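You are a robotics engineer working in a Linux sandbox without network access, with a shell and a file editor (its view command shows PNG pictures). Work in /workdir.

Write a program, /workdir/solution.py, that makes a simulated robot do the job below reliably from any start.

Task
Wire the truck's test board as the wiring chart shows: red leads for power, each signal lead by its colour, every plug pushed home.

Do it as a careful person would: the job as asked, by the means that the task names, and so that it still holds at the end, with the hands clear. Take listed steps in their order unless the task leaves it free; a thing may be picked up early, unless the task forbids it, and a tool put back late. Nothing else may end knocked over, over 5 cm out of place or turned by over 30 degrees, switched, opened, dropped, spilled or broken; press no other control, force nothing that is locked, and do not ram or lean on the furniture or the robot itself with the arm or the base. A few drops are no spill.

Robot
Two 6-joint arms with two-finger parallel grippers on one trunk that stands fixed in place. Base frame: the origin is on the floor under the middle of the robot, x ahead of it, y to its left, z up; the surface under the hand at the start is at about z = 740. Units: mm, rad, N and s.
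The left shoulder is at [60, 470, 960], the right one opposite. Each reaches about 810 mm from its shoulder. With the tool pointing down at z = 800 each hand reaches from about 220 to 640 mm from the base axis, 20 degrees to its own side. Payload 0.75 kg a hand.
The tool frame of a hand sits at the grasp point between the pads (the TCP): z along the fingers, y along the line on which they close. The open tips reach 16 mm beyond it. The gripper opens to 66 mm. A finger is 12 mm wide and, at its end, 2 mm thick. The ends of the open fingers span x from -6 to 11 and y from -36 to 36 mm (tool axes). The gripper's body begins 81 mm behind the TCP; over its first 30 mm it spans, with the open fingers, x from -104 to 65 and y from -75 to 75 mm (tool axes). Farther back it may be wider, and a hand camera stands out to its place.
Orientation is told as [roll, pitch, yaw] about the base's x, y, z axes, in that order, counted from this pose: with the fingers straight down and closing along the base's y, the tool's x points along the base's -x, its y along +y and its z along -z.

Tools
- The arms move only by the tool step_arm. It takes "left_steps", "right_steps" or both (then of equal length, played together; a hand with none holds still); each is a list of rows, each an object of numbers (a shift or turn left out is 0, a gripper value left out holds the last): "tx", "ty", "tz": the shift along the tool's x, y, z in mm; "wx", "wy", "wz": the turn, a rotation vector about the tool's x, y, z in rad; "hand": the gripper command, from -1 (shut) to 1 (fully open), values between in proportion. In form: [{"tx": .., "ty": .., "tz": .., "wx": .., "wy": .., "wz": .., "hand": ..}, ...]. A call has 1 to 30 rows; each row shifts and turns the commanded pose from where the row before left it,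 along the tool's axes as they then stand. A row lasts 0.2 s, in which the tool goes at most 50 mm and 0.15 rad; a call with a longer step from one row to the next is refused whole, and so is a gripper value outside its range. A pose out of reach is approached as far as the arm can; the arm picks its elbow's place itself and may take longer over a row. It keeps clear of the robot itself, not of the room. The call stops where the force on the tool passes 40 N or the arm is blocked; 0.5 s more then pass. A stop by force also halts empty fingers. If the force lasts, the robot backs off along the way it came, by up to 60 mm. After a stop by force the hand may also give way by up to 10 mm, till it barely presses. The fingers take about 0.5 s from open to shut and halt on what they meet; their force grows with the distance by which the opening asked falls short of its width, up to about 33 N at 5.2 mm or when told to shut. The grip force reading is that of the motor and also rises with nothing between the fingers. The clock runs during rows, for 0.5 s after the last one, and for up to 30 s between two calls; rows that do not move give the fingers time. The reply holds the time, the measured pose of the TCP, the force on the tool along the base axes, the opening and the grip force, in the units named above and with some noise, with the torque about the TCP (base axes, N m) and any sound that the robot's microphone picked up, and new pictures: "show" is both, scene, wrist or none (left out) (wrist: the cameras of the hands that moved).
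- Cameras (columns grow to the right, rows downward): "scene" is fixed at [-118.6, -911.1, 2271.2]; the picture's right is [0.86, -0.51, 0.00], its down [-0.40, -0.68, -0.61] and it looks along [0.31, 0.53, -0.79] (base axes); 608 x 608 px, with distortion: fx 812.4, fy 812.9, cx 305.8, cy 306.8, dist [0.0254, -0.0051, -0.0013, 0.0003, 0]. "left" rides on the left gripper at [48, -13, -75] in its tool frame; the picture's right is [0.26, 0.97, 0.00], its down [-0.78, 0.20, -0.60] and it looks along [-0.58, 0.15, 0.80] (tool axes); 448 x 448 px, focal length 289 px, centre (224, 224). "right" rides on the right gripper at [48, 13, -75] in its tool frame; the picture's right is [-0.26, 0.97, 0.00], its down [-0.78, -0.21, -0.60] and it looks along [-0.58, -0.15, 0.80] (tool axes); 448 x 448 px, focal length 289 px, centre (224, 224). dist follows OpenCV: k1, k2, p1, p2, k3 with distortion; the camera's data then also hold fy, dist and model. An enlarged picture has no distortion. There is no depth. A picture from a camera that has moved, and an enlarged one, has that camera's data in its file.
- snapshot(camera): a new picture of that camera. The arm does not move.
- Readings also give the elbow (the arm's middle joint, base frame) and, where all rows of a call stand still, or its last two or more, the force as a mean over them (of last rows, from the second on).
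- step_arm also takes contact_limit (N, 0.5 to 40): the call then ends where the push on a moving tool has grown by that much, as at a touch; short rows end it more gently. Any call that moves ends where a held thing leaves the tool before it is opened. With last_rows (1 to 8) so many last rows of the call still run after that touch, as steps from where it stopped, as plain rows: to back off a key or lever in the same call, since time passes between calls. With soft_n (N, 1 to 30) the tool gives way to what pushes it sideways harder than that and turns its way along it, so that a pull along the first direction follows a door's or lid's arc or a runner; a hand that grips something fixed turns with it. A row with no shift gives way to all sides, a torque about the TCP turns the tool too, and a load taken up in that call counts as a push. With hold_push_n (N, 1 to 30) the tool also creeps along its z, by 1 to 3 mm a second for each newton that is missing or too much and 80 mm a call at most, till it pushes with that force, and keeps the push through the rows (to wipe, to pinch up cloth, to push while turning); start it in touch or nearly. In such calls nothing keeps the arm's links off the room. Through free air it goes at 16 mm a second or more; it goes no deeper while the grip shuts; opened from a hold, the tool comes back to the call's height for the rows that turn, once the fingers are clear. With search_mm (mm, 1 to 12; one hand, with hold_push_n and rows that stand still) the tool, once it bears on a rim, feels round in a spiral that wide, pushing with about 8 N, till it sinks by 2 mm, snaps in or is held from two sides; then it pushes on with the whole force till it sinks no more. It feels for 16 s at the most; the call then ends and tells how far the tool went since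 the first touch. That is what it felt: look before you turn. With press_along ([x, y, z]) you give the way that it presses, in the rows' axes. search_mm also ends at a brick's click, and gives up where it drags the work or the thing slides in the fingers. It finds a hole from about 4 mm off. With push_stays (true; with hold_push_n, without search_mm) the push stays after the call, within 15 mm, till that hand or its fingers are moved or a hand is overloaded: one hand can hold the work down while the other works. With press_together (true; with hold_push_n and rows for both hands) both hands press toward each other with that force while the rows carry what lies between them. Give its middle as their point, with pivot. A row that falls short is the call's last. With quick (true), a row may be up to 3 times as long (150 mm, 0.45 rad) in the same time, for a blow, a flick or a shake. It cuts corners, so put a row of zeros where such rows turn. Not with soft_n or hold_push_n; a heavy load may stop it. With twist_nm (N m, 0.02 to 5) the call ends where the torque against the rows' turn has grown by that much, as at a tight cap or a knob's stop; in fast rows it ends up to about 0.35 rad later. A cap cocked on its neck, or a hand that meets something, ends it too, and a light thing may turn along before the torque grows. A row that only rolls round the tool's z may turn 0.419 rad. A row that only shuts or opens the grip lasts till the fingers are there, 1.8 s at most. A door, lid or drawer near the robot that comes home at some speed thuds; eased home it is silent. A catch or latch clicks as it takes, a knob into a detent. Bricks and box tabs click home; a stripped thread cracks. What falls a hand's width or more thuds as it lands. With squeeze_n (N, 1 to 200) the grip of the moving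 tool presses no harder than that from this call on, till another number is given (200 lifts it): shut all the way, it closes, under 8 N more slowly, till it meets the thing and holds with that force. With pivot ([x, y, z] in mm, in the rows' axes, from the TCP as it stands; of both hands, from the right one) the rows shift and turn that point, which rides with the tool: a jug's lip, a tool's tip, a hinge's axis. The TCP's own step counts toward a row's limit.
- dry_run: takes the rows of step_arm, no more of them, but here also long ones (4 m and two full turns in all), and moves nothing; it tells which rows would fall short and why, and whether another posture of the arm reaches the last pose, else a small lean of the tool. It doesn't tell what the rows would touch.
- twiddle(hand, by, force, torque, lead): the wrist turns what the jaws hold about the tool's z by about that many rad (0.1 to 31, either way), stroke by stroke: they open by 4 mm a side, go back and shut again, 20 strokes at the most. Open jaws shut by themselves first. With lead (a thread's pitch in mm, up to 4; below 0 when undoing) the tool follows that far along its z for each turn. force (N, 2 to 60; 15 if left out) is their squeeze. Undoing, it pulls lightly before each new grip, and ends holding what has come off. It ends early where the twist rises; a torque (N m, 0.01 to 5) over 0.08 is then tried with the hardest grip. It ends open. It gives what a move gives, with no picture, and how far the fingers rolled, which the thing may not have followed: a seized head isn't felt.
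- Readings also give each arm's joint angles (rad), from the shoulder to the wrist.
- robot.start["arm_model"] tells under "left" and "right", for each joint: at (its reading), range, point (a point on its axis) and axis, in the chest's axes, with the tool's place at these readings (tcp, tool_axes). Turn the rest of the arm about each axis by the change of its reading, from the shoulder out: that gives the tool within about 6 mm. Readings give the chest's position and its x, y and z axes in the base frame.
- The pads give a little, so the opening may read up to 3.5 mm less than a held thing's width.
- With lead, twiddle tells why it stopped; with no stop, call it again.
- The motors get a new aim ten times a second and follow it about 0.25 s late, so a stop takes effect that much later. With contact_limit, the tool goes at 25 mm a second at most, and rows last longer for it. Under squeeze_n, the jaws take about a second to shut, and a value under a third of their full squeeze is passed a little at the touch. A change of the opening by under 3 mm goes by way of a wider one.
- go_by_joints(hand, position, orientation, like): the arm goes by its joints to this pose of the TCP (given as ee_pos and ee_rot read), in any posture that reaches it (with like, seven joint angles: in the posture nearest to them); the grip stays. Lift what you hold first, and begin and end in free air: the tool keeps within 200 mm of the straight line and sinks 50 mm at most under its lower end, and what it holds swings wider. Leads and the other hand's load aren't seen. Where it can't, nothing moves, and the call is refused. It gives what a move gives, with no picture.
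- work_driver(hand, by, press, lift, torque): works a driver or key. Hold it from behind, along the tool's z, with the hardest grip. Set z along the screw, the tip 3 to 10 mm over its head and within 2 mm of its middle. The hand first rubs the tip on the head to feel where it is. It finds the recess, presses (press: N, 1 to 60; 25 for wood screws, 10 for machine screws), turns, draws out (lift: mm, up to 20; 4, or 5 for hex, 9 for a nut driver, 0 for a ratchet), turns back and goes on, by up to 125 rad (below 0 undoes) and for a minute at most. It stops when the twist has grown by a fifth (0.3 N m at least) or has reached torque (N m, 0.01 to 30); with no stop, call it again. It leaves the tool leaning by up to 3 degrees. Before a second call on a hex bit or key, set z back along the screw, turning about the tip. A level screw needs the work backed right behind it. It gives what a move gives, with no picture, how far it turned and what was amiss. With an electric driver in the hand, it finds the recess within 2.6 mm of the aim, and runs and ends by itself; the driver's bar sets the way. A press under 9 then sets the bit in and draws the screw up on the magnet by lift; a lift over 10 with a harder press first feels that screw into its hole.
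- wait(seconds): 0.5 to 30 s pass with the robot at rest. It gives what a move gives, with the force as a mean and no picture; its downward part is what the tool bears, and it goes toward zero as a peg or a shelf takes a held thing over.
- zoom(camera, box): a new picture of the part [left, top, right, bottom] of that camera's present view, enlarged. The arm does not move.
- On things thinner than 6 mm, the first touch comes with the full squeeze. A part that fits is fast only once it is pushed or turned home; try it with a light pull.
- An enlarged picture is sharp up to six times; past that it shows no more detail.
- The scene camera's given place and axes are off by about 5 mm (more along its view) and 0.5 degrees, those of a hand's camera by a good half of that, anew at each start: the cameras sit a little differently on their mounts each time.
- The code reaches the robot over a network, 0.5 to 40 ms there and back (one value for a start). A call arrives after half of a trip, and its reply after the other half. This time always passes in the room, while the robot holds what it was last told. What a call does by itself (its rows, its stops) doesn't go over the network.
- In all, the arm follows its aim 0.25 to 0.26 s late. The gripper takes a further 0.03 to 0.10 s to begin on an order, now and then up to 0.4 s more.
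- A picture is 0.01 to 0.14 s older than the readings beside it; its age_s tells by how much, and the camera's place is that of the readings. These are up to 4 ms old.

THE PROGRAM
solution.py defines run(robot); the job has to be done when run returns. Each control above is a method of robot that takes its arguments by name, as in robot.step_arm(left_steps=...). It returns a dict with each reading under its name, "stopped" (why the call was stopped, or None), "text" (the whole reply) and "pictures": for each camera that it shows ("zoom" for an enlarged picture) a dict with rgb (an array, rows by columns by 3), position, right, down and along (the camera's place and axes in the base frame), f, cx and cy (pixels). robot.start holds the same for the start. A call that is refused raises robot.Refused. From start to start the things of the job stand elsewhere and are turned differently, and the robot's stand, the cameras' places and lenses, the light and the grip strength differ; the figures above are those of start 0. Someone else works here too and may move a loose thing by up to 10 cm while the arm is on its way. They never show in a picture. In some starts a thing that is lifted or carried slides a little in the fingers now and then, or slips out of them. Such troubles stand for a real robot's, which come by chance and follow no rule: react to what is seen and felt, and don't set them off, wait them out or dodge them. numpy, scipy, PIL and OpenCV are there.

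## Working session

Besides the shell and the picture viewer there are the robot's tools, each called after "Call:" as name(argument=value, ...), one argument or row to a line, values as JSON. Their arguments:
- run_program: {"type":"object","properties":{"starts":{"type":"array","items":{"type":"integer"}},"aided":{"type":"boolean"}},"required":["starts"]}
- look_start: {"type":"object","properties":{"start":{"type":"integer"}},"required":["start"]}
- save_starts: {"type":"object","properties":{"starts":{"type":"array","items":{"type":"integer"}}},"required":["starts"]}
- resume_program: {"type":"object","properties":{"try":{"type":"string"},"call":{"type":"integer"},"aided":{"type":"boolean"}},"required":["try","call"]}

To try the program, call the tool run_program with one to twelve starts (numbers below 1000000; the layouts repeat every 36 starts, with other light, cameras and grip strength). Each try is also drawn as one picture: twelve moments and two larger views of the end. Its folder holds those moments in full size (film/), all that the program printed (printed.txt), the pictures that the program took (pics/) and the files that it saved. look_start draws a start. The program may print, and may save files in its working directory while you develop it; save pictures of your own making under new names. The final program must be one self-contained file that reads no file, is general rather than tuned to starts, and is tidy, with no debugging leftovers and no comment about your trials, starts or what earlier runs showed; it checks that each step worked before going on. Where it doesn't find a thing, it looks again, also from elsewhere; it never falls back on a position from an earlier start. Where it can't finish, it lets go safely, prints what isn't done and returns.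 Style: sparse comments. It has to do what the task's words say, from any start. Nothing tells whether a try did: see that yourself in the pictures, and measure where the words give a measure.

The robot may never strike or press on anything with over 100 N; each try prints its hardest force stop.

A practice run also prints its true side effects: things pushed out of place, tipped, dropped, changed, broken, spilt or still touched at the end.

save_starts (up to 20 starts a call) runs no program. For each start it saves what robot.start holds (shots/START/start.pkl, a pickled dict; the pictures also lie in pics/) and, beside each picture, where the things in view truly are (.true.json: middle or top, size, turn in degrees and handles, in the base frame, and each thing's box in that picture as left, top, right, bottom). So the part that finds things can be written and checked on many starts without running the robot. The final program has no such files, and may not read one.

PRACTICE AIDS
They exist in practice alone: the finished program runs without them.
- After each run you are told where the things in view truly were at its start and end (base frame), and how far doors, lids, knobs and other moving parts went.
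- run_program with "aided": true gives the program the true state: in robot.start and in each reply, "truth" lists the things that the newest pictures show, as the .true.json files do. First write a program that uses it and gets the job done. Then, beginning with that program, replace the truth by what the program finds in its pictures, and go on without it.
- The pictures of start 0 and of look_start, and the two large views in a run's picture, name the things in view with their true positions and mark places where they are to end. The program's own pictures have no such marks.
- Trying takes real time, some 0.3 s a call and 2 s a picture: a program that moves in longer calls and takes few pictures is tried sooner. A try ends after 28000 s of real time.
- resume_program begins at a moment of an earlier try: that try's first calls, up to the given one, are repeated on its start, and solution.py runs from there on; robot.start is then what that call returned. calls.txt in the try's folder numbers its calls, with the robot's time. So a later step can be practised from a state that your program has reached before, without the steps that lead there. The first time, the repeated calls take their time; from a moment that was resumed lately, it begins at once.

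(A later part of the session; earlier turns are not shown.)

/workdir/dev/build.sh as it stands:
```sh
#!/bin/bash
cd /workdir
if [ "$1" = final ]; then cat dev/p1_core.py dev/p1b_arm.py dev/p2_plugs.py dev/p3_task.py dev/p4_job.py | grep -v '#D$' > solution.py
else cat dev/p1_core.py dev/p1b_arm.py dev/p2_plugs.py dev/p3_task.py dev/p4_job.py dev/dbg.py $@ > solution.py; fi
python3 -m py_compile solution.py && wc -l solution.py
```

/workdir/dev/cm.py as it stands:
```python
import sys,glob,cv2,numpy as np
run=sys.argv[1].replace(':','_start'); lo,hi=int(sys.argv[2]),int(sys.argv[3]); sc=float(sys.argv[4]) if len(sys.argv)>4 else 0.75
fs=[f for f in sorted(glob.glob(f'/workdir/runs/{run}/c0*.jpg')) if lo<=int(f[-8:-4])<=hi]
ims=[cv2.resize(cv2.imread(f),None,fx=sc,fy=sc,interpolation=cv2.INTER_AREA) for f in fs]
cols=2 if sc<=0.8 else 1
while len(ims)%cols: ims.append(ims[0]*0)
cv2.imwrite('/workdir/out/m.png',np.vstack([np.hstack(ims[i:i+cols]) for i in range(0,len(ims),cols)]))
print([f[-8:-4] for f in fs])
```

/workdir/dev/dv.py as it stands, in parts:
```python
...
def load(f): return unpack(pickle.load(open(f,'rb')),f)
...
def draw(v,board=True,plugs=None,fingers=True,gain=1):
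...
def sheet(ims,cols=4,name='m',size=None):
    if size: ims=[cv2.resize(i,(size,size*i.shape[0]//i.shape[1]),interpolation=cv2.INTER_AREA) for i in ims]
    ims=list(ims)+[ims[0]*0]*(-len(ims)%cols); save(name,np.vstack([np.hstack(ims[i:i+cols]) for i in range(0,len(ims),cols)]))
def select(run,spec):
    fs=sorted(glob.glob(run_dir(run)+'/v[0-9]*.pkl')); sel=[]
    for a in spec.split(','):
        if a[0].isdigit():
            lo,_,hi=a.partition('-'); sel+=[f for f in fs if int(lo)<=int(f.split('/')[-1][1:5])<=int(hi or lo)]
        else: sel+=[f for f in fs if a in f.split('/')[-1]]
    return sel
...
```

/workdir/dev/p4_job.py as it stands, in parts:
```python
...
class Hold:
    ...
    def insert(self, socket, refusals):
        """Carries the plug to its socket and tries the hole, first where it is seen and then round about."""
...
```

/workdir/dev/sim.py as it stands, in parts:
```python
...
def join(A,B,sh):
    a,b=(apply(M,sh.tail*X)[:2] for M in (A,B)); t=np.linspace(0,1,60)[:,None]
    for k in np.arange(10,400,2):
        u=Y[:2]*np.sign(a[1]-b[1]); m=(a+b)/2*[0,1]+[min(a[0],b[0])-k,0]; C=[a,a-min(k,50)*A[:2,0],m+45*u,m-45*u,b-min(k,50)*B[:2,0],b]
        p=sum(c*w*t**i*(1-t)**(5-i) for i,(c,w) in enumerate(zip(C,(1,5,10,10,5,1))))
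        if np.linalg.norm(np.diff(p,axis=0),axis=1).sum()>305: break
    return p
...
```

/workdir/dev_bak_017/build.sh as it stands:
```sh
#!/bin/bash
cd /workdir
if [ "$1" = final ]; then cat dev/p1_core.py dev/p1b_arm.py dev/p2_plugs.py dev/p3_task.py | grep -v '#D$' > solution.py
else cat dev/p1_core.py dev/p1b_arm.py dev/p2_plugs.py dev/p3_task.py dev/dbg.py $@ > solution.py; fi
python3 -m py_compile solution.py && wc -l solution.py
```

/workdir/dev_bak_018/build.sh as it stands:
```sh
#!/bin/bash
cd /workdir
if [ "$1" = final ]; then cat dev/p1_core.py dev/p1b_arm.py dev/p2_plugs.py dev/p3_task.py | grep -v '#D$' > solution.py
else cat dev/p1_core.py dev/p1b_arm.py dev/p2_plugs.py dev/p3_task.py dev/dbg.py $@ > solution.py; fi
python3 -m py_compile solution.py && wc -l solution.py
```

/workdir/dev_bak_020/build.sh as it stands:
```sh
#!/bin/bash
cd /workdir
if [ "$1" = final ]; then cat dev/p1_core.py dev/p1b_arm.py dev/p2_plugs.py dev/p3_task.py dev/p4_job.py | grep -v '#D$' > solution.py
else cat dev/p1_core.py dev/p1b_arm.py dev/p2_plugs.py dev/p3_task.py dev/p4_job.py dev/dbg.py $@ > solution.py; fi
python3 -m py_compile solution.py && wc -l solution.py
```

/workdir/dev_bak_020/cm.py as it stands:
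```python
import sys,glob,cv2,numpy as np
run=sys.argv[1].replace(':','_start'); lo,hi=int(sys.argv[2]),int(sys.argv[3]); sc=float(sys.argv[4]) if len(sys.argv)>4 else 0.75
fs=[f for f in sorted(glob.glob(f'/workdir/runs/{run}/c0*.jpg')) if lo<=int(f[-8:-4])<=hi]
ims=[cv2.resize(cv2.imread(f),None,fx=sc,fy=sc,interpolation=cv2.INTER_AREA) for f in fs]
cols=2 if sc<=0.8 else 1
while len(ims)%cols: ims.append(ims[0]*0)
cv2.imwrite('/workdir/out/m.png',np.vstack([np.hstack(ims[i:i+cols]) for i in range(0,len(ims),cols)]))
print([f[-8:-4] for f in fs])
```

Call:
run_program(
  starts=[0],
)

```text
start 0: the program ran to its end; ended at 27 s after 482 calls; force stops 0; side effects: none; picture: runs/023_start0/film.png
truly, at the start (base frame, mm): red power lead middle [377.0, 409.0, 743.0]; power plug middle [472.0, 414.0, 744.0], turned -100.0 degrees; power plug middle [465.0, 373.0, 744.0], turned -100.0 degrees; red power lead middle [420.0, 231.0, 747.0]; power plug middle [511.0, 257.0, 744.0], turned -91.0 degrees; power plug middle [511.0, 215.0, 744.0], turned -91.0 degrees; red power lead middle [360.0, 258.0, 743.0]; power plug middle [447.0, 218.0, 744.0], turned -127.0 degrees; power plug middle [421.0, 185.0, 744.0], turned -127.0 degrees; red power lead middle [393.0, 137.0, 743.0]; power plug middle [487.0, 153.0, 744.0], turned -93.0 degrees; power plug middle [485.0, 111.0, 744.0], turned -93.0 degrees; red power lead middle [385.0, 54.0, 743.0]; power plug middle [479.0, 66.0, 744.0], turned -95.0 degrees; power plug middle [475.0, 25.0, 744.0], turned -95.0 degrees; black signal lead middle [413.0, -182.0, 742.0]
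truly, at the end (base frame, mm): red power lead middle [377.0, 409.0, 743.0]; power plug middle [472.0, 414.0, 744.0], turned -100.0 degrees; power plug middle [465.0, 373.0, 744.0], turned -100.0 degrees; red power lead middle [420.0, 231.0, 747.0]; power plug middle [511.0, 257.0, 744.0], turned -91.0 degrees; power plug middle [511.0, 215.0, 744.0], turned -91.0 degrees; red power lead middle [360.0, 258.0, 743.0]; power plug middle [447.0, 218.0, 744.0], turned -127.0 degrees; power plug middle [421.0, 185.0, 744.0], turned -127.0 degrees; red power lead middle [393.0, 137.0, 743.0]; power plug middle [487.0, 153.0, 744.0], turned -93.0 degrees; power plug middle [485.0, 111.0, 744.0], turned -93.0 degrees; red power lead middle [385.0, 54.0, 743.0]; power plug middle [479.0, 66.0, 744.0], turned -95.0 degrees; black signal lead middle [413.0, -182.0, 742.0]; black signal plug middle [509.0, -151.0, 745.0], turned -107.0 degrees
{'stopped': None, 'text': 'left hand would fall short: row 1, 2, 3, 4, 5, 6, 7, 8, 9, 10, 11, 12, 13, 14, 15, 16, 17, 18, 19, 20, 21, 22, 23, 24, 25, 26, 27, 28, 29, 30 (row 1: joint 2 at its end (1 is at the shoulder); short by 96.0 mm and 0.367 rad; no clear posture reaches the last pose from here)', 'left hand would fall short': 'row 1, 2, 3, 4, 5, 6, 7, 8, 9, 10, 11, 12, 13, 14, 15, 16, 17, 18, 19, 20, 21, 22, 23, 24, 25, 26, 27, 28, 29, 30 (row 1: joint 2 at its end (1 is at the shoulder); short by 96.0 mm and 0.367 rad; no clear posture reaches the last pose from here)', 'pictures': {}}
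{'stopped': None, 'text': 'left hand would fall short: row 1, 2, 3, 4, 5, 6, 7, 8, 9, 10, 11, 12, 13, 14, 15, 16, 17, 18, 19, 20, 21, 22, 23, 24, 25, 26, 27, 28, 29, 30 (row 1: joint 2 at its end (1 is at the shoulder); short by 99.0 mm and 0.209 rad; no clear posture reaches the last pose from here)', 'left hand would fall short': 'row 1, 2, 3, 4, 5, 6, 7, 8, 9, 10, 11, 12, 13, 14, 15, 16, 17, 18, 19, 20, 21, 22, 23, 24, 25, 26, 27, 28, 29, 30 (row 1: joint 2 at its end (1 is at the shoulder); short by 99.0 mm and 0.209 rad; no clear posture reaches the last pose from here)', 'pictures': {}}
{'stopped': None, 'text': 'left hand would fall short: row 1, 2, 3, 4, 5, 14, 15, 16, 17, 18, 19, 20, 21, 22, 23, 24, 25, 26, 27, 28, 29, 30 (row 1: joint 2 at its end (1 is at the shoulder); short by 19.0 mm and 0.035 rad; no clear posture reaches the last pose from here)', 'left hand would fall short': 'row 1, 2, 3, 4, 5, 14, 15, 16, 17, 18, 19, 20, 21, 22, 23, 24, 25, 26, 27, 28, 29, 30 (row 1: joint 2 at its end (1 is at the shoulder); short by 19.0 mm and 0.035 rad; no clear posture reaches the last pose from here)', 'pictures': {}}
```

```bash
cd /workdir; dev/build.sh >/dev/null; cat > dev/w2.py <<'E'
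import pickle,re,collections,numpy as np
out=pickle.load(open('/workdir/runs/023_start0/dry.pkl','rb')); xs=np.arange(340,130,-7)
T=collections.defaultdict(dict)
for name,y,z,yaw,lean,r in out:
    t=r['text']; m=re.search(r'fall short: row ([\d, ]+) \(row \d+: ([^;]*);',t)
    if not m: s=' . ' if 'REF' not in t else 'REF'
    else:
        rows=[int(k) for k in m.group(1).split(',')]; ok=[k for k in range(1,31) if k not in rows]
        s=('%3d'%xs[max(ok)-1] if ok else ' --')+('' if 'body' in m.group(2) and rows[0]>1 else '*')
    T[name,z,lean,yaw][y]=s
for k in sorted(T): print('%-26s'%(k,),' '.join('%-4s'%v for y,v in sorted(T[k].items())))
print(sorted(T['left',741,0,0]))
E
python3 dev/w2.py | sed 's/np.int64//g'
```

```text
('left', 741, 0, -2.6)      --* 228* 228  228  228  228  228  228  235  235  263  270  277 
('left', 741, 0, -1.57)     --* 235* 235  235  235  235  235  235  249  249  249  249  249 
('left', 741, 0, -0.8)      --* 235* 235  235  235  235  235  235  235  235  235  235  235 
('left', 741, 0, 0)         --* 200* 200  200  200  214  228  228  228  228  228  235  235 
('left', 741, 0, 0.8)       --* 235* 235  235  235  235  235  235  235  235  235  235  235 
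('left', 741, 0, 1.57)      --* 235* 235  235  235  235  235  235  249  249  249  249  249 
('left', 741, 0, 2.6)       --*  --*  --*  --*  --*  --*  --*  --* 284* 270  277  256  228 
('left', 741, 0.35, -0.8)  256* 256  256  256  256  256  263  263  263  263  263  263  263 
('left', 741, 0.35, 0)      --* 270  270  270  270  263  263  263  270  270  277* 270* 270 
('left', 741, 0.35, 0.8)    --*  --* 256  256  256  256  263  263  263  263  263  263  263 
('left', 790, 0, -2.6)      --* 214* 214  214  214  214  214  221  221  221  242  249  263*
('left', 790, 0, -1.57)     --* 221* 221  228  228  228  228  228  228  228  235  242  228 
('left', 790, 0, -0.8)      --* 214* 214  221  221  221  221  221  221  221  221  228  221 
('left', 790, 0, 0)         --* 186* 186  186  186  186  186  186  186  193  221  228  193 
('left', 790, 0, 0.8)       --* 214* 221  221  221  221  221  221  221  221  228  221  221 
('left', 790, 0, 1.57)      --* 221* 221  221  228  228  228  228  228  228  235  242  228 
('left', 790, 0, 2.6)       --*  --*  --*  --*  --*  --*  --*  --* 305* 249  256  228  221 
('left', 860, 0, -2.6)      --* 137*  .    .    .    .    .    .    .   193  200  200  270*
('left', 860, 0, -1.57)     --* 137*  .    .    .    .    .    .    .   186  207  214  179 
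('left', 860, 0, -0.8)      --* 137*  .    .    .    .    .    .    .   144  200  207  186 
('left', 860, 0, 0)         --* 137*  .    .    .    .    .    .    .   172  179  172  172 
('left', 860, 0, 0.8)       --* 137*  .    .    .    .    .    .    .   193  200  193   .  
('left', 860, 0, 1.57)      --* 137*  .    .    .    .    .    .    .   193  207  214  165 
('left', 860, 0, 2.6)       --*  --*  --*  --*  --*  --*  --*  --* 312* 200* 193  200  186 
('left', 860, 0.35, -0.8)  137*  .    .    .    .    .    .    .    .   193  214  221  186 
('left', 860, 0.35, 0)      --* 137*  .    .    .    .    .    .    .   186  214  214  193 
('left', 860, 0.35, 0.8)    --*  --*  .    .    .    .    .    .    .   200  214  214  179 
('left', 950, 0, -2.6)      --* 137*  .    .    .    .    .    .    .    .    .   151* 270*
('left', 950, 0, -1.57)     --* 137* 137*  .    .    .    .    .    .    .   144   .    .  
('left', 950, 0, -0.8)      --* 137* 137*  .    .    .    .    .    .    .    .    .    .  
('left', 950, 0, 0)         --* 137* 137*  .    .    .    .    .    .    .    .    .    .  
('left', 950, 0, 0.8)       --* 137* 137*  .    .    .    .    .    .    .   144   .    .  
('left', 950, 0, 1.57)      --* 137*  .    .    .    .    .    .    .    .   144   .    .  
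('left', 950, 0, 2.6)       --*  --*  --*  --*  --*  --*  --*  --* 319* 207*  .    .    .  
('right', 741, 0, -1.57)   235* 235  235  249  249  249 
('right', 741, 0, 0)       200* 200  221  228  228  228 
('right', 741, 0, 1.57)    235* 235  235  249  249  249 
('right', 860, 0, -1.57)   137*  .    .    .   179  207 
('right', 860, 0, 0)       137*  .    .    .   165  172 
('right', 860, 0, 1.57)    137*  .    .    .   186  207 
[(-150), (-90), (-30), (30), (90), (150), (210), (270), (330), (390), (450), (510), (570)]
```

```bash
cd /workdir; python3 dev/n.py 22:2 570 700 full | grep -v ' sight' | cut -c1-200; python3 dev/cm.py 22:2 97 160 
```

```text
== 022_start2
572 v97 survey 130 2
572 v98 leads yel(-189,1|14|1.5/0,1.5/0) gre(-151,-151|17|1.5/0,1.5/0) blu(-105,-31|13|1.4/0,1.4/0) pur(-351,-218|1160|1.5/0,1.5/0) bla(-51,-119|23|1.5/0,1.5/0)
572 v98 goal yellow 7 5.8 [] trouble 5.3
572 v98 PLAN yellow 7 [-148 60] -20 deg cost 0.0 left lean 45 [-0 -0 -0]
577 v99 hover [-144.7 59.4 -29.7] [1 -0.5 -21.6]
580 v100 close 0.90 [-147.8 59.9 -28 ] [0.1 -0.2 -22.2]
581 v100 down [-1.4 -1.7 1.4] [-2.6 3.9 5.2]
582 v100 STOP left stopped in row 1 (left hand): the force on the tool passed its limit at 40 N (the readings are from after the stop); the commanded pose is now the measured one [] [1.1 0.9 1.5 -1.3 
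582 v100 BAD GRIP 17.6
584 v101 down [-1.6 1.2 -2.7] [2.9 -3.2 -1.9]
586 v102 held 0.73 [-0.5 0.1 18.4] [-0.9 0.1 -1.3] [-3.4 -1.5 -1.3] 14.9
590 v103 held 0.86 [-0.3 0.1 18.1] [0.2 -0 -0.3] [0 0 -0.1] 14.9
590 v103 front [-15.6 -1.6 -6.8] crowd 0.0
593 v103 pre [-3.8 -1.5 0.6]
596 v103 pre [-2.2 -0.2 0.8]
597 v103 try 0 [-1.1 -3.2 1.6] [-8.7 7 4.6]
598 v103 push 5 [-0.6 -3.1 1.3] [-16.5 9.9 6.2]
599 v103 push 9 [-0 -2.5 1.3] [-18.6 7.9 2.2]
600 v103 push 12 [4.3 -1.1 2.2] [-12.8 2 -3.1]
601 v103 push 15 [6.9 -1.4 2.3] [-24.3 7.7 0.1] snap
602 v103 firm [7.2 -1.8 1.7] [-27.4 11.2 3.3] [0.8 -0.8 0.1] bias [0 -1.5 1.3]
605 v104 HOME 7
608 v105 survey 45 2
608 v106 leads yel(-169,6|11|1.5/0) gre(-150,-151|16|1.5/0,1.5/0) blu(-101,-71|14|1.5/0,1.4/0) pur(-331,-248|941|1.5/0,1.5/0) bla(-48,-120|21|1.5/0,1.5/0)
608 v106 goal yellow 9 -174.9 ['yellow'] trouble inf
608 v106 move cost 1.5
608 v106 PLAN move yellow [-168.6 6.2] (array([-110., 10]), np.float64(0.0))
618 v107 hover [-163.4 -13.5 -28.3] [-1.5 -1.1 -80.6]
620 v108 close 0.96 [-163.4 -13.2 -28.1] [-1.1 -0.1 -80.6]
622 v108 down [-0.6 0.4 1.1] [0.8 1.2 5.1]
624 v109 held 0.92 [-1.8 -0 12.8] [0.2 -0 -1.7] [1.4 1.3 0.3] 14.8
638 v110 survey 62 2
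638 v111 leads yel(-119,12|12|1.5/0) gre(-142,-111|16|1.5/1,1.5/0) blu(-104,-31|13|1.4/0,1.5/1) pur(-330,-248|946|1.5/0,1.5/0) bla(-48,-120|20|1.5/0,1.5/0)
638 v111 goal yellow 9 -172.0 ['yellow'] trouble inf
638 v111 move cost 4.5
638 v111 PLAN move yellow [-118.6 12.4] (array([-110., 30]), np.float64(-0.3))
648 v112 hover [-104.4 -3.6 -29.3] [0.3 -1.5 -48.8]
650 v113 close 0.94 [-105.9 -2.6 -27.5] [0.3 -0.4 -49 ]
651 v113 down [3.3 -0.3 1 ] [-3.5 4.4 2.7]
653 v114 held 0.91 [3.1 -0.1 12.8] [-1.1 -0.1 -2 ] [2.7 -1.5 -0.6] 15.1
666 v115 survey 67 2
666 v116 leads yel(-117,37|13|1.5/0) gre(-151,-150|16|1.5/0,1.5/1) blu(-97,-72|16|1.5/0,1.4/0) pur(-330,-248|946|1.5/0,1.5/0) bla(-63,-159|21|1.5/0,1.5/0)
666 v116 goal yellow 9 -171.9 ['yellow'] trouble inf
666 v116 PLAN unplug yellow [-117.2 36.8] None
673 v117 hover [-8.9 105.2 -0.4] [0.8 0.8 0.5]
675 v118 close 0.89 [-9.2 104.9 0.2] [0.1 -0.1 0.3]
676 v118 down [-1.2 -0.4 0.3] [-2.5 1.9 1.1]
680 v118 HEARD pop
680 v119 held 0.88 [-1.1 0.1 18 ] [-1.1 0.1 -0.3] [0.3 -0.5 0.9] 14.9
691 v120 seat 0 0.90 [0.4 0.1 -0.1 2.7 0.2 0.8]
691 v120 seat 1 0.86 [0.4 -0 -0 -0.5 -0.3 -0.1]
691 v120 seat 2 0.86 [0.3 -0.3 -0.1 -2.1 0.2 -0.7]
691 v120 seat 3 0.90 [0.4 -0.5 -0.1 -3.5 0.4 -1.5]
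691 v120 seat 4 0.85 [-0.9 -0.1 -0.3 -6.9 0.3 -3.3]
691 v120 CREPT 4 True
694 v121 seat 8 0.90 [0.8 0.1 -0.2 -2.9 0.8 -2 ]
694 v121 seat 5 0.87 [0.7 0.5 -0.1 3.9 0.7 0.9]
694 v121 seat 6 0.89 [-0.2 0.2 0.1 0.7 1.4 -0.1]
694 v121 seat 7 0.01 [0.3 0.2 0 -0 0 -4.3]
699 v122 seat 16 0.90 [0.7 -0.1 0.1 0.8 1.2 0.5]
699 v122 seat 19 0.88 [0.8 -0 0.1 -0.7 1.8 0.2]
699 v122 PLAN push 4Traceback (most recent call last):
  File "/workdir/dev/cm.py", line 7, in <module>
    cv2.imwrite('/workdir/out/m.png',np.vstack([np.hstack(ims[i:i+cols]) for i in range(0,len(ims),cols)]))
                                     ~~~~~~~~~^^^^^^^^^^^^^^^^^^^^^^^^^^^^^^^^^^^^^^^^^^^^^^^^^^^^^^^^^^^^
    return _nx.concatenate(arrs, 0, dtype=dtype, casting=casting)
           ~~~~~~~~~~~~~~~^^^^^^^^^^^^^^^^^^^^^^^^^^^^^^^^^^^^^^^
ValueError: need at least one array to concatenate
```

View /workdir/out/m.png

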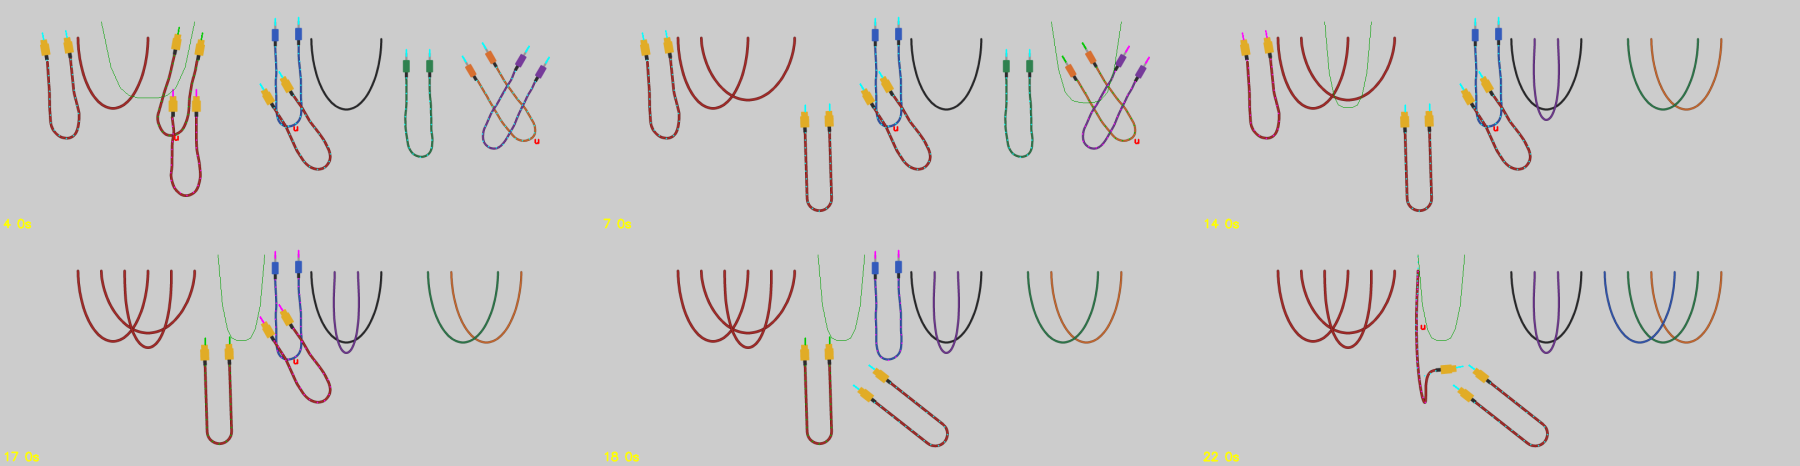

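```bash
cd /workdir; cat dev/cm.py; sed -i 's/^import sys/import sys/' dev/cm.py; python3 dev/cm.py 022:2 97 160 
```

```text
import sys,glob,cv2,numpy as np
run=sys.argv[1].replace(':','_start'); lo,hi=int(sys.argv[2]),int(sys.argv[3]); sc=float(sys.argv[4]) if len(sys.argv)>4 else 0.75
fs=[f for f in sorted(glob.glob(f'/workdir/runs/{run}/c0*.jpg')) if lo<=int(f[-8:-4])<=hi]
ims=[cv2.resize(cv2.imread(f),None,fx=sc,fy=sc,interpolation=cv2.INTER_AREA) for f in fs]
cols=2 if sc<=0.8 else 1
while len(ims)%cols: ims.append(ims[0]*0)
cv2.imwrite('/workdir/out/m.png',np.vstack([np.hstack(ims[i:i+cols]) for i in range(0,len(ims),cols)]))
print([f[-8:-4] for f in fs])
['0098', '0106', '0111', '0116', '0129', '0132', '0139', '0144', '0149', '0160']
```

View /workdir/out/m.png

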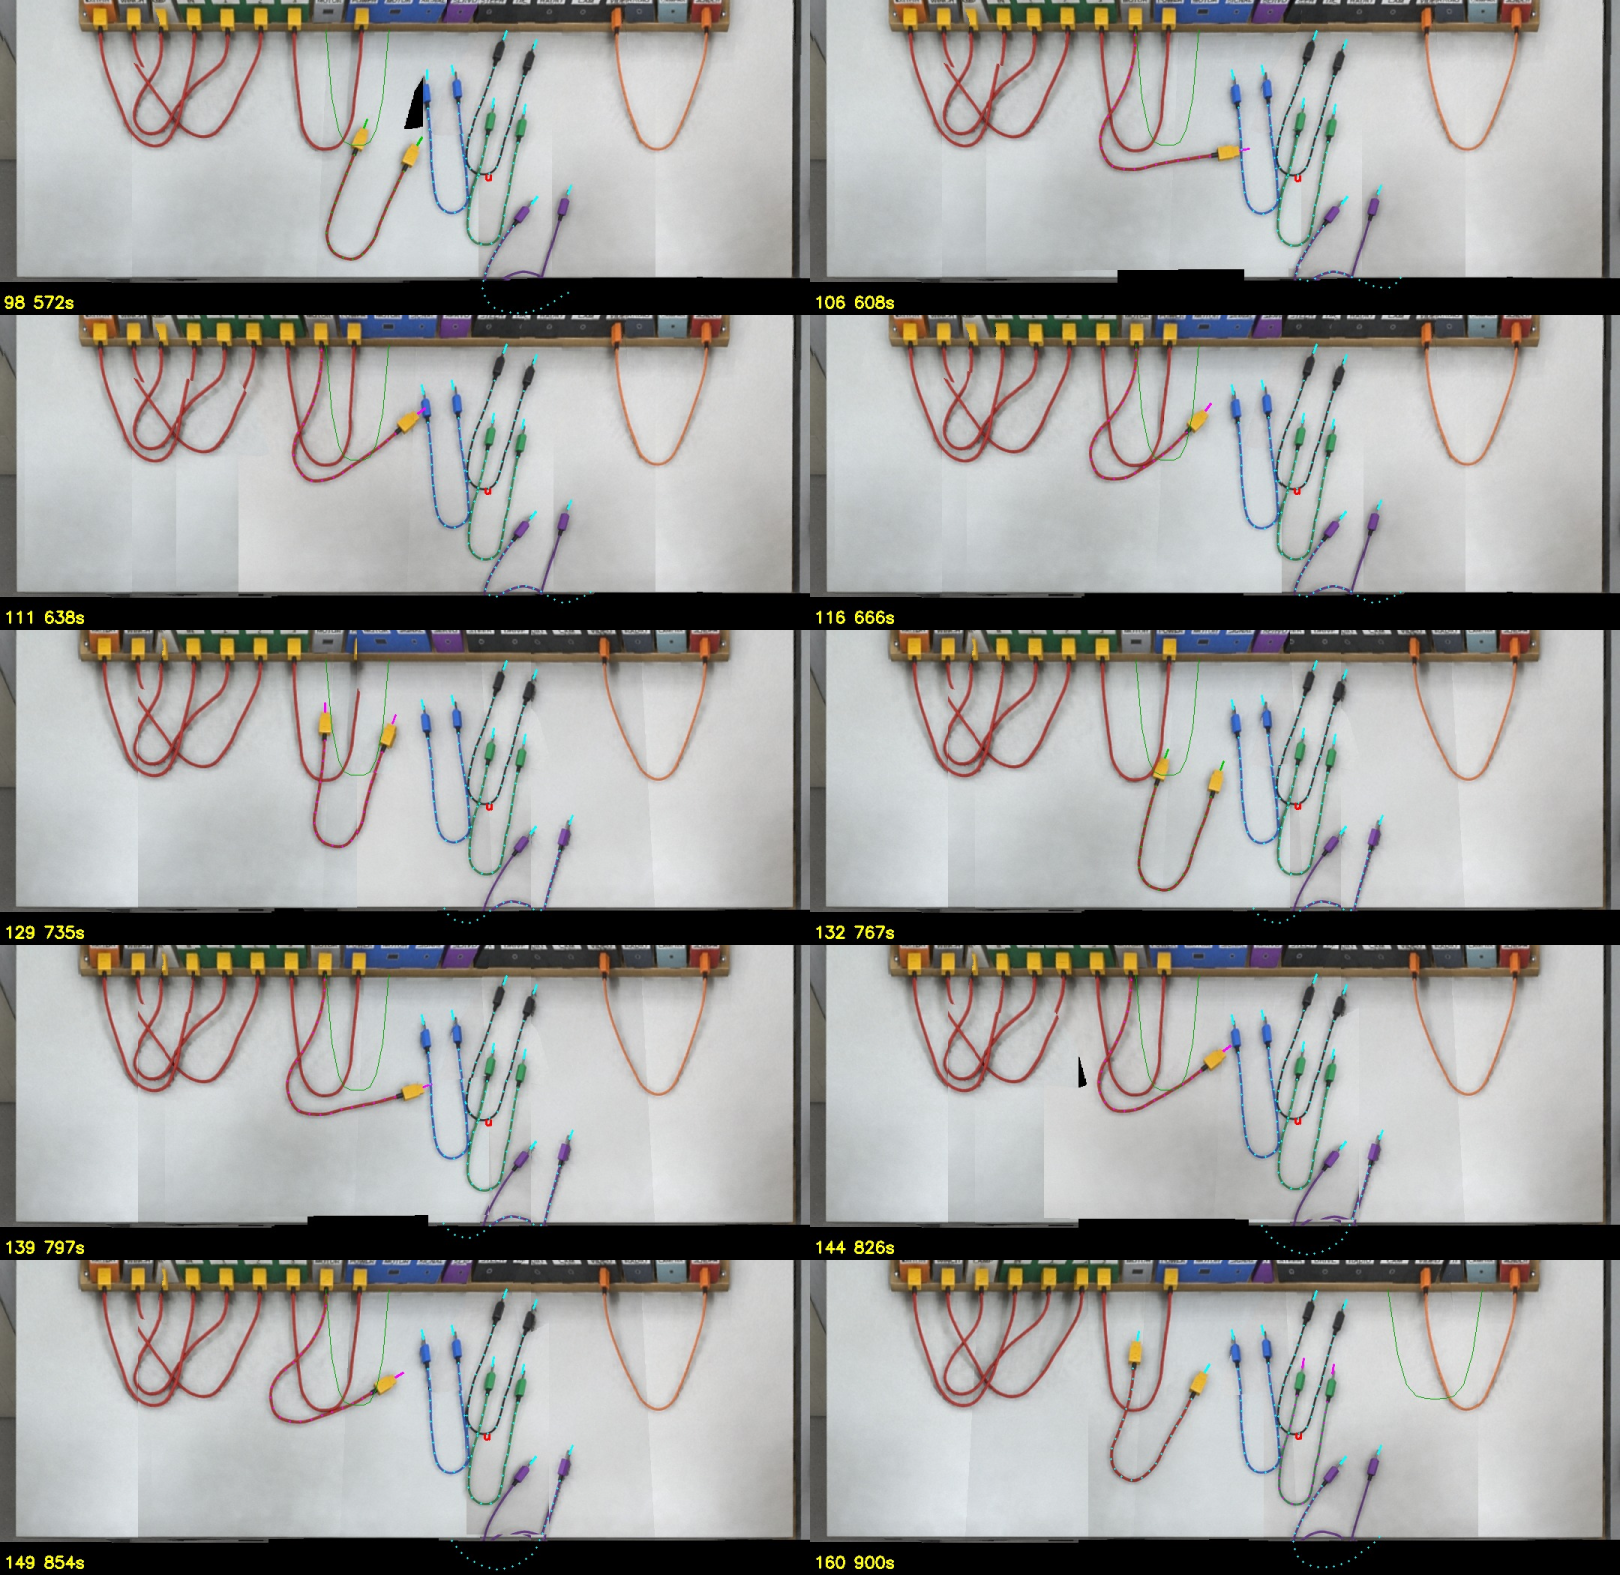

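```bash
cd /workdir; python3 dev/n.py 22:2 225 268 full | grep -v ' sight' | cut -c1-160;  python3 dev/n.py 22:2 465 503 full | grep -v ' sight' | cut -c1-160; python3 dev/n.py 22:5 786 830 full | cut -c1-160; python3 dev/dv.py 22:5 135-141
```

```text
== 022_start2
227 v46 survey 331 2
227 v47 leads yel(-183,122|9|1.5/0,1.4/0) yel(-78,75|30|1.5/0,1.5/0) ora(-82,-305|11|1.5/0,1.5/0) gre(-153,-151|17|1.5/0,1.5/1) blu(-103,-31|14|1.4/0,1.5/0) pur
227 v47 goal orange 16 10.7 ['purple'] trouble 0.6
227 v47 shift cost 4.5
227 v47 PLAN shift purple [-99.7 -412.9] for orange 16 1 ('right', 154) to [-180 20 0]
238 v48 cable 0.78 1.0
241 v48 height 1.8 [-0.4 0.6 0.9]
242 v48 height -0.5 [-0.9 -0.3 1.1]
242 v48 down [-0.4 2.3 -0.5] [-0.9 -0.3 1.1]
244 v48 pinched 1.1
256 v48 laid 0.9
264 v49 survey -355 2
268 v50 survey 20 2
268 v51 leads yel(-76,116|12|1.5/0,1.4/0) yel(-183,125|10|1.5/0,1.5/0) ora(-90,-347|12|1.5/0,1.5/0) gre(-153,-150|15|1.5/0,1.5/0) blu(-100,-72|14|1.5/0,1.4/0) p
268 v51 goal orange 16 1.0 [] trouble 0.6
268 v51 PLAN orange 16 [-64 -308] -10 deg cost 0.4 right lean 15 [0 0 0]
== 022_start2
467 v82 survey 93 2
467 v83 leads yel(-233,176|27|1.5/0,1.5/0) yel(-89,138|13|1.5/0) gre(-152,-150|16|1.5/0,1.5/0) blu(-98,-72|11|1.5/0,1.4/0) pur(-194,33|12|1.5/0,1.4/7) bla(-50,-
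467 v83 goal yellow 6 -188.5 ['purple'] trouble 1.5
467 v83 shift cost 5.5
467 v83 PLAN shift purple [-194.1 33 ] for yellow 6 1 ('right', 154) to [-180 -200 -0.3]
477 v84 cable 0.67 3.0
480 v84 height 1.7 [-0.1 -1.3 1.6]
481 v84 height 0.6 [-1.5 -3.2 5.3]
481 v84 down [-1.3 -0.9 0.6] [-1.5 -3.2 5.3]
483 v84 pinched 0.5
494 v84 laid 0.5
500 v85 survey -100 2
502 v86 survey 40 2
502 v87 leads yel(-87,138|13|1.5/0) yel(-233,176|25|1.5/0,1.5/0) gre(-150,-151|17|1.5/0,1.5/0) blu(-106,-31|14|1.4/0,1.5/0) pur(-334,-63|1442|1.5/0,1.5/0) bla(-
502 v87 goal yellow 6 -198.5 [] trouble 1.5
502 v87 PLAN yellow 6 [-70 148] 30 deg cost 1.5 left lean 30 [-0 -0 -0]
== 022_start5
788 v132 sight 529.0 0.0 5.0 138/158,32/32 chi 0.8
788 v132 sight 529.0 0.0 0.9 125/143,25/26 chi 3.4
788 v133 survey -100 2
788 v134 leads ora(-74,-268|13|1.5/0,1.4/0) gre(-128,-429|14|1.5/0,1.5/0) blu(-247,-299|11|1.5/0,1.5/0) pur(-215,-133|31|1.5/0,1.5/0)
788 v134 goal orange 16 0.0 [] trouble 0.0
788 v134 PLAN orange 16 [-56 -278] -30 deg cost 0.0 right lean 30 [0 0 0]
793 v134 sight 288.0 0.0 3.8 27/27,7/7 chi 0.6
793 v135 hover [-58.6 -276.1 -27 ] [1.3 3.5 -27.2]
795 v136 close 0.93 [-58.9 -275.7 -26.3] [0.2 2.4 -26.9]
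797 v136 down [-0.4 1.3 0.7] [-3.6 -1.5 3.2]
799 v137 held 0.85 [2.2 0.1 13.9] [-0.1 0.1 -0.3] [1.8 0.3 0 ] 10.4
804 v137 sight failed 288.0 4/11,2/7
804 v138 held 0.84 [2.3 0.1 13.6] [0.1 0.1 -0.3] [0.2 0 0.1] 10.4
804 v138 sight failed 680.0 2/6,2/4
804 v138 NOHOLE
807 v138 sight failed 288.0 6/12,3/9
807 v139 held 0.85 [2.4 0.2 13.3] [0.1 0 -0.2] [-0.1 0.2 0.2] 10.4
807 v139 sight failed 680.0 0/0,0/0
807 v139 NOHOLE
810 v139 sight failed 288.0 3/9,1/6
810 v140 held 0.85 [2.4 0.2 13.4] [-0 -0 0] [0.3 0.1 -0.2] 10.4
810 v140 sight failed 680.0 1/4,0/3
810 v140 NOHOLE
810 v140 front [-11.8 6.7 -2.9] crowd 0.0
815 v140 pre [-2.7 0.7 -0.2]
818 v140 pre [-2.3 -0.1 0.6]
818 v140 try 0 [1.7 -0.5 0.2] [-2.1 -1.6 1.5]
820 v140 push 5 [6.4 0 0.2] [-4.6 -0.4 -2.2]
821 v140 push 9 [9.7 0 0.2] [-13 -2.7 -1.6]
822 v140 push 12 [14.4 0.3 1.2] [-12.8 -1.2 -4.2] snap
822 v140 firm [14.9 0.6 0.9] [-24.9 -4.1 1.1] [-0.4 -0.3 0.4] bias [0 0.3 0.4]
827 v141 HOME 16
830 v141 sight 529.0 0.0 15.7 128/152,29/30 chi 0.5
830 v141 sight 529.0 0.0 0.8 97/114,29/32 chi 1.8
830 v142 survey -271 2
830 v143 leads ora(-94,-306|13|1.4/0) gre(-128,-430|11|1.5/0,1.5/0) blu(-205,-332|12|1.5/0,1.5/0) pur(-212,-131|34|1.5/0,1.5/0)
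830 v143 goal orange 19 -199.5 [] trouble 0.0
830 v143 PLAN orange 19 [-76 -316] -30 deg cost 0.0 right lean 20 [0 0 0]
```

View /workdir/out/m.png

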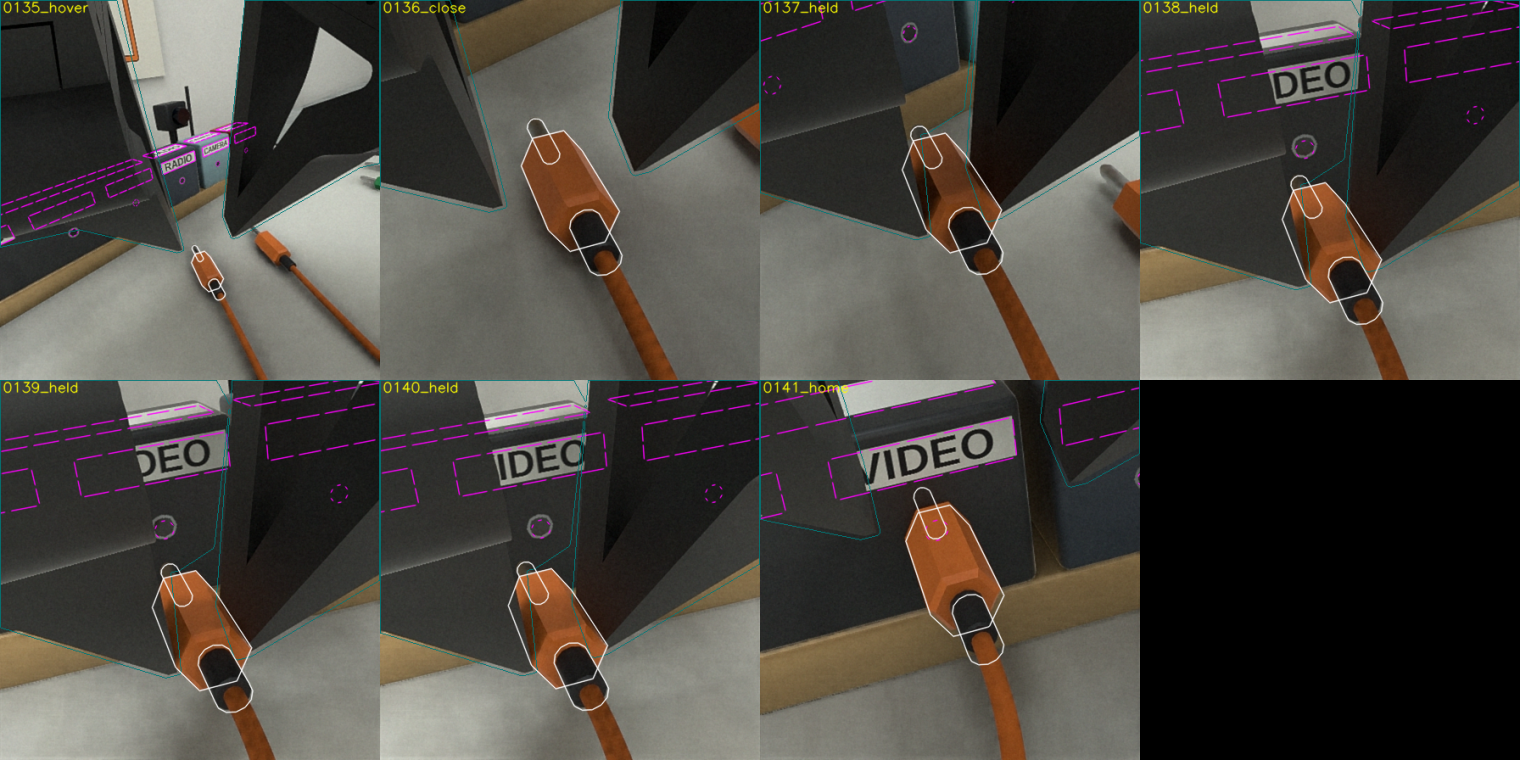

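```bash
cd /workdir; cat dev/dv.py; cat > dev/w3.py <<'E'
import sys; sys.path.insert(0,'/workdir/dev')
from dv import *
import re
ims=[]
for s in range(12):
    L=open('/workdir/runs/022_start%d/notes.txt'%s).read().split('\n')
    i=next(i for i,l in enumerate(L) if 'PLAN orange 16' in l); n=int(next(l for l in L[i:] if ' front ' in l).split()[1][1:])
    v=load(select('22:%d'%s,str(n))[0]); print(s,v.mount[:3,3].round(1),v.width)
    im=draw(v) if 'draw' in globals() else None
    ims.append(im)
sheet(ims,4)
E
```

```text
import sys,glob; sys.path.insert(0,'/workdir/dev')
from u import pickle,save
def note(*a,**k): pass
def dump(*a,**k): pass
for _f in sorted(glob.glob('/workdir/dev/p[0-9]*.py')): exec(compile(open(_f).read(),_f,'exec'))
np.set_printoptions(precision=2,suppress=True,linewidth=200)
def unpack(d,f):
    v=View.__new__(View); v.__dict__.update(d); v.even=None; v.file=f
    if 'png' in d: v.rgb=cv2.imdecode(d['png'],1)
    v.rgb=v.rgb.astype(np.float32)
    v.free=np.unpackbits(d['bits']).reshape(SIZE,SIZE)>0 if 'bits' in d else v.finger_mask()==0
    v.all=[v]+[unpack(m,f) for m in d.get('more',[])]
    return v
def load(f): return unpack(pickle.load(open(f,'rb')),f)
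def run_dir(n):
    n,_,s=str(n).partition(':'); return sorted(glob.glob('/workdir/runs/%03d_start%s'%(int(n),s or '*')))[0]
def views(n,pat='*'): return [load(f) for f in sorted(glob.glob(run_dir(n)+'/v[0-9]*_'+pat+'.pkl'))]
def draw(v,board=True,plugs=None,fingers=True,gain=1):
    im=np.clip(v.rgb*gain,0,255).astype(np.uint8)
    if board:
        for a,b in zip(v.project(EDGE_AT-EDGE_HALF),v.project(EDGE_AT+EDGE_HALF)):
            if abs(a).max()<2000: cv2.line(im,tuple((a*16).astype(int)),tuple((b*16).astype(int)),(255,0,255),1,cv2.LINE_AA,4)
    if fingers:
        c,_=cv2.findContours((~v.free).astype(np.uint8),cv2.RETR_LIST,cv2.CHAIN_APPROX_NONE); cv2.drawContours(im,c,-1,(0,120,120),1)
    for col,M in (plugs if plugs is not None else getattr(v,'plugs',[])):
        for s in shape_of(col).solids: cv2.polylines(im,[cv2.convexHull(np.clip(v.project(apply(M,s))*16,-1e6,1e6).astype(np.int32))],True,(255,255,255),1,cv2.LINE_AA,4)
    im=np.ascontiguousarray(im[::-1,::-1])
    cv2.putText(im,v.file.split('/')[-1][1:-4],(3,14),0,.55,(255,255,0),1,cv2.LINE_AA)
    return im
def topdown(v,x=(50,-340),half=350,y=None,step=1.):
    y=v.cam[1,3] if y is None else y
    g=np.stack(np.meshgrid(np.arange(x[0],x[1],-step),np.arange(y+half,y-half,-step),[TABLE+2],indexing='ij'),-1)[:,:,0]
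    im=np.zeros(g.shape,np.float32)
    for w in v.all:
        e=sample(w.masked(w.balanced()*215),w.project(g)); im=np.where(np.isfinite(e),e,im)
    im=np.clip(im,0,255).astype(np.uint8)
    def px(P):
        P=v.on_level(v.project(np.asarray(P,float)),TABLE+2); return np.stack([(y+half-P[...,1])/step,(x[0]-P[...,0])/step],-1)
    cv2.putText(im,v.file.split('/')[-2][4:]+' '+v.file.split('/')[-1][1:-4],(3,im.shape[0]-6),0,.5,(255,255,0),1,cv2.LINE_AA)
    return im,px
def sheet(ims,cols=4,name='m',size=None):
    if size: ims=[cv2.resize(i,(size,size*i.shape[0]//i.shape[1]),interpolation=cv2.INTER_AREA) for i in ims]
    ims=list(ims)+[ims[0]*0]*(-len(ims)%cols); save(name,np.vstack([np.hstack(ims[i:i+cols]) for i in range(0,len(ims),cols)]))
def select(run,spec):
    fs=sorted(glob.glob(run_dir(run)+'/v[0-9]*.pkl')); sel=[]
    for a in spec.split(','):
        if a[0].isdigit():
            lo,_,hi=a.partition('-'); sel+=[f for f in fs if int(lo)<=int(f.split('/')[-1][1:5])<=int(hi or lo)]
        else: sel+=[f for f in fs if a in f.split('/')[-1]]
    return sel
if __name__=='__main__':
    args=[a for a in sys.argv[1:] if a not in ('raw','top')]; raw='raw' in sys.argv
    sel=[f for r,s in zip(args[::2],args[1::2]) for f in select(r,s)][:24]
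    if 'top' in sys.argv:
        ims=[]
        for f in sel:
            v=load(f); im,px=topdown(v)
            for col,M in ([] if raw else getattr(v,'plugs',[])): cv2.arrowedLine(im,*[tuple(p) for p in px(apply(M,[[0,0,0],[28,0,0]])).astype(int).tolist()],(0,255,255),1,cv2.LINE_AA)
            for A,B in ([] if raw else getattr(v,'pairs',[])): cv2.line(im,*[tuple(p) for p in px([A[:3,3],B[:3,3]]).astype(int).tolist()],(255,0,255),1,cv2.LINE_AA)
            ims.append(im)
        sheet(ims,min(len(ims),2 if len(ims)<=4 else 3 if len(ims)<=12 else 4),size=None if len(ims)<=4 else 500 if len(ims)<=12 else 400)
    else:
        ims=[draw(load(f),not raw,[] if raw else None,not raw,1.25) for f in sel]
        sheet(ims,min(len(ims),4 if len(ims)<=12 else 6),size=None if len(ims)<=4 else 380 if len(ims)<=12 else 280)
```

```bash
cd /workdir; sed -i 's/im=draw(v) if.*/im=draw(v,gain=1.8)/' dev/w3.py; python3 dev/w3.py
```

```text
0 [ 48.3  11.2 -72.7] 10.4
1 [ 49.4  13.7 -75.1] 10.4
2 [ 47.6  13.2 -70.4] 10.4
3 [ 46.7  11.6 -73.8] 10.5
4 [ 49.9  14.2 -75.1] 10.6
5 [ 45.3  17.  -72.8] 10.4
6 [ 46.2  13.7 -76.3] 10.5
7 [ 50.3  14.  -78.3] 10.7
8 [ 50.3  15.4 -77.8] 10.7
9 [ 46.9  13.  -74.3] 10.4
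10 [ 49.2  10.3 -75.2] 10.5
11 [ 48.5   8.9 -74.2] 10.5
```

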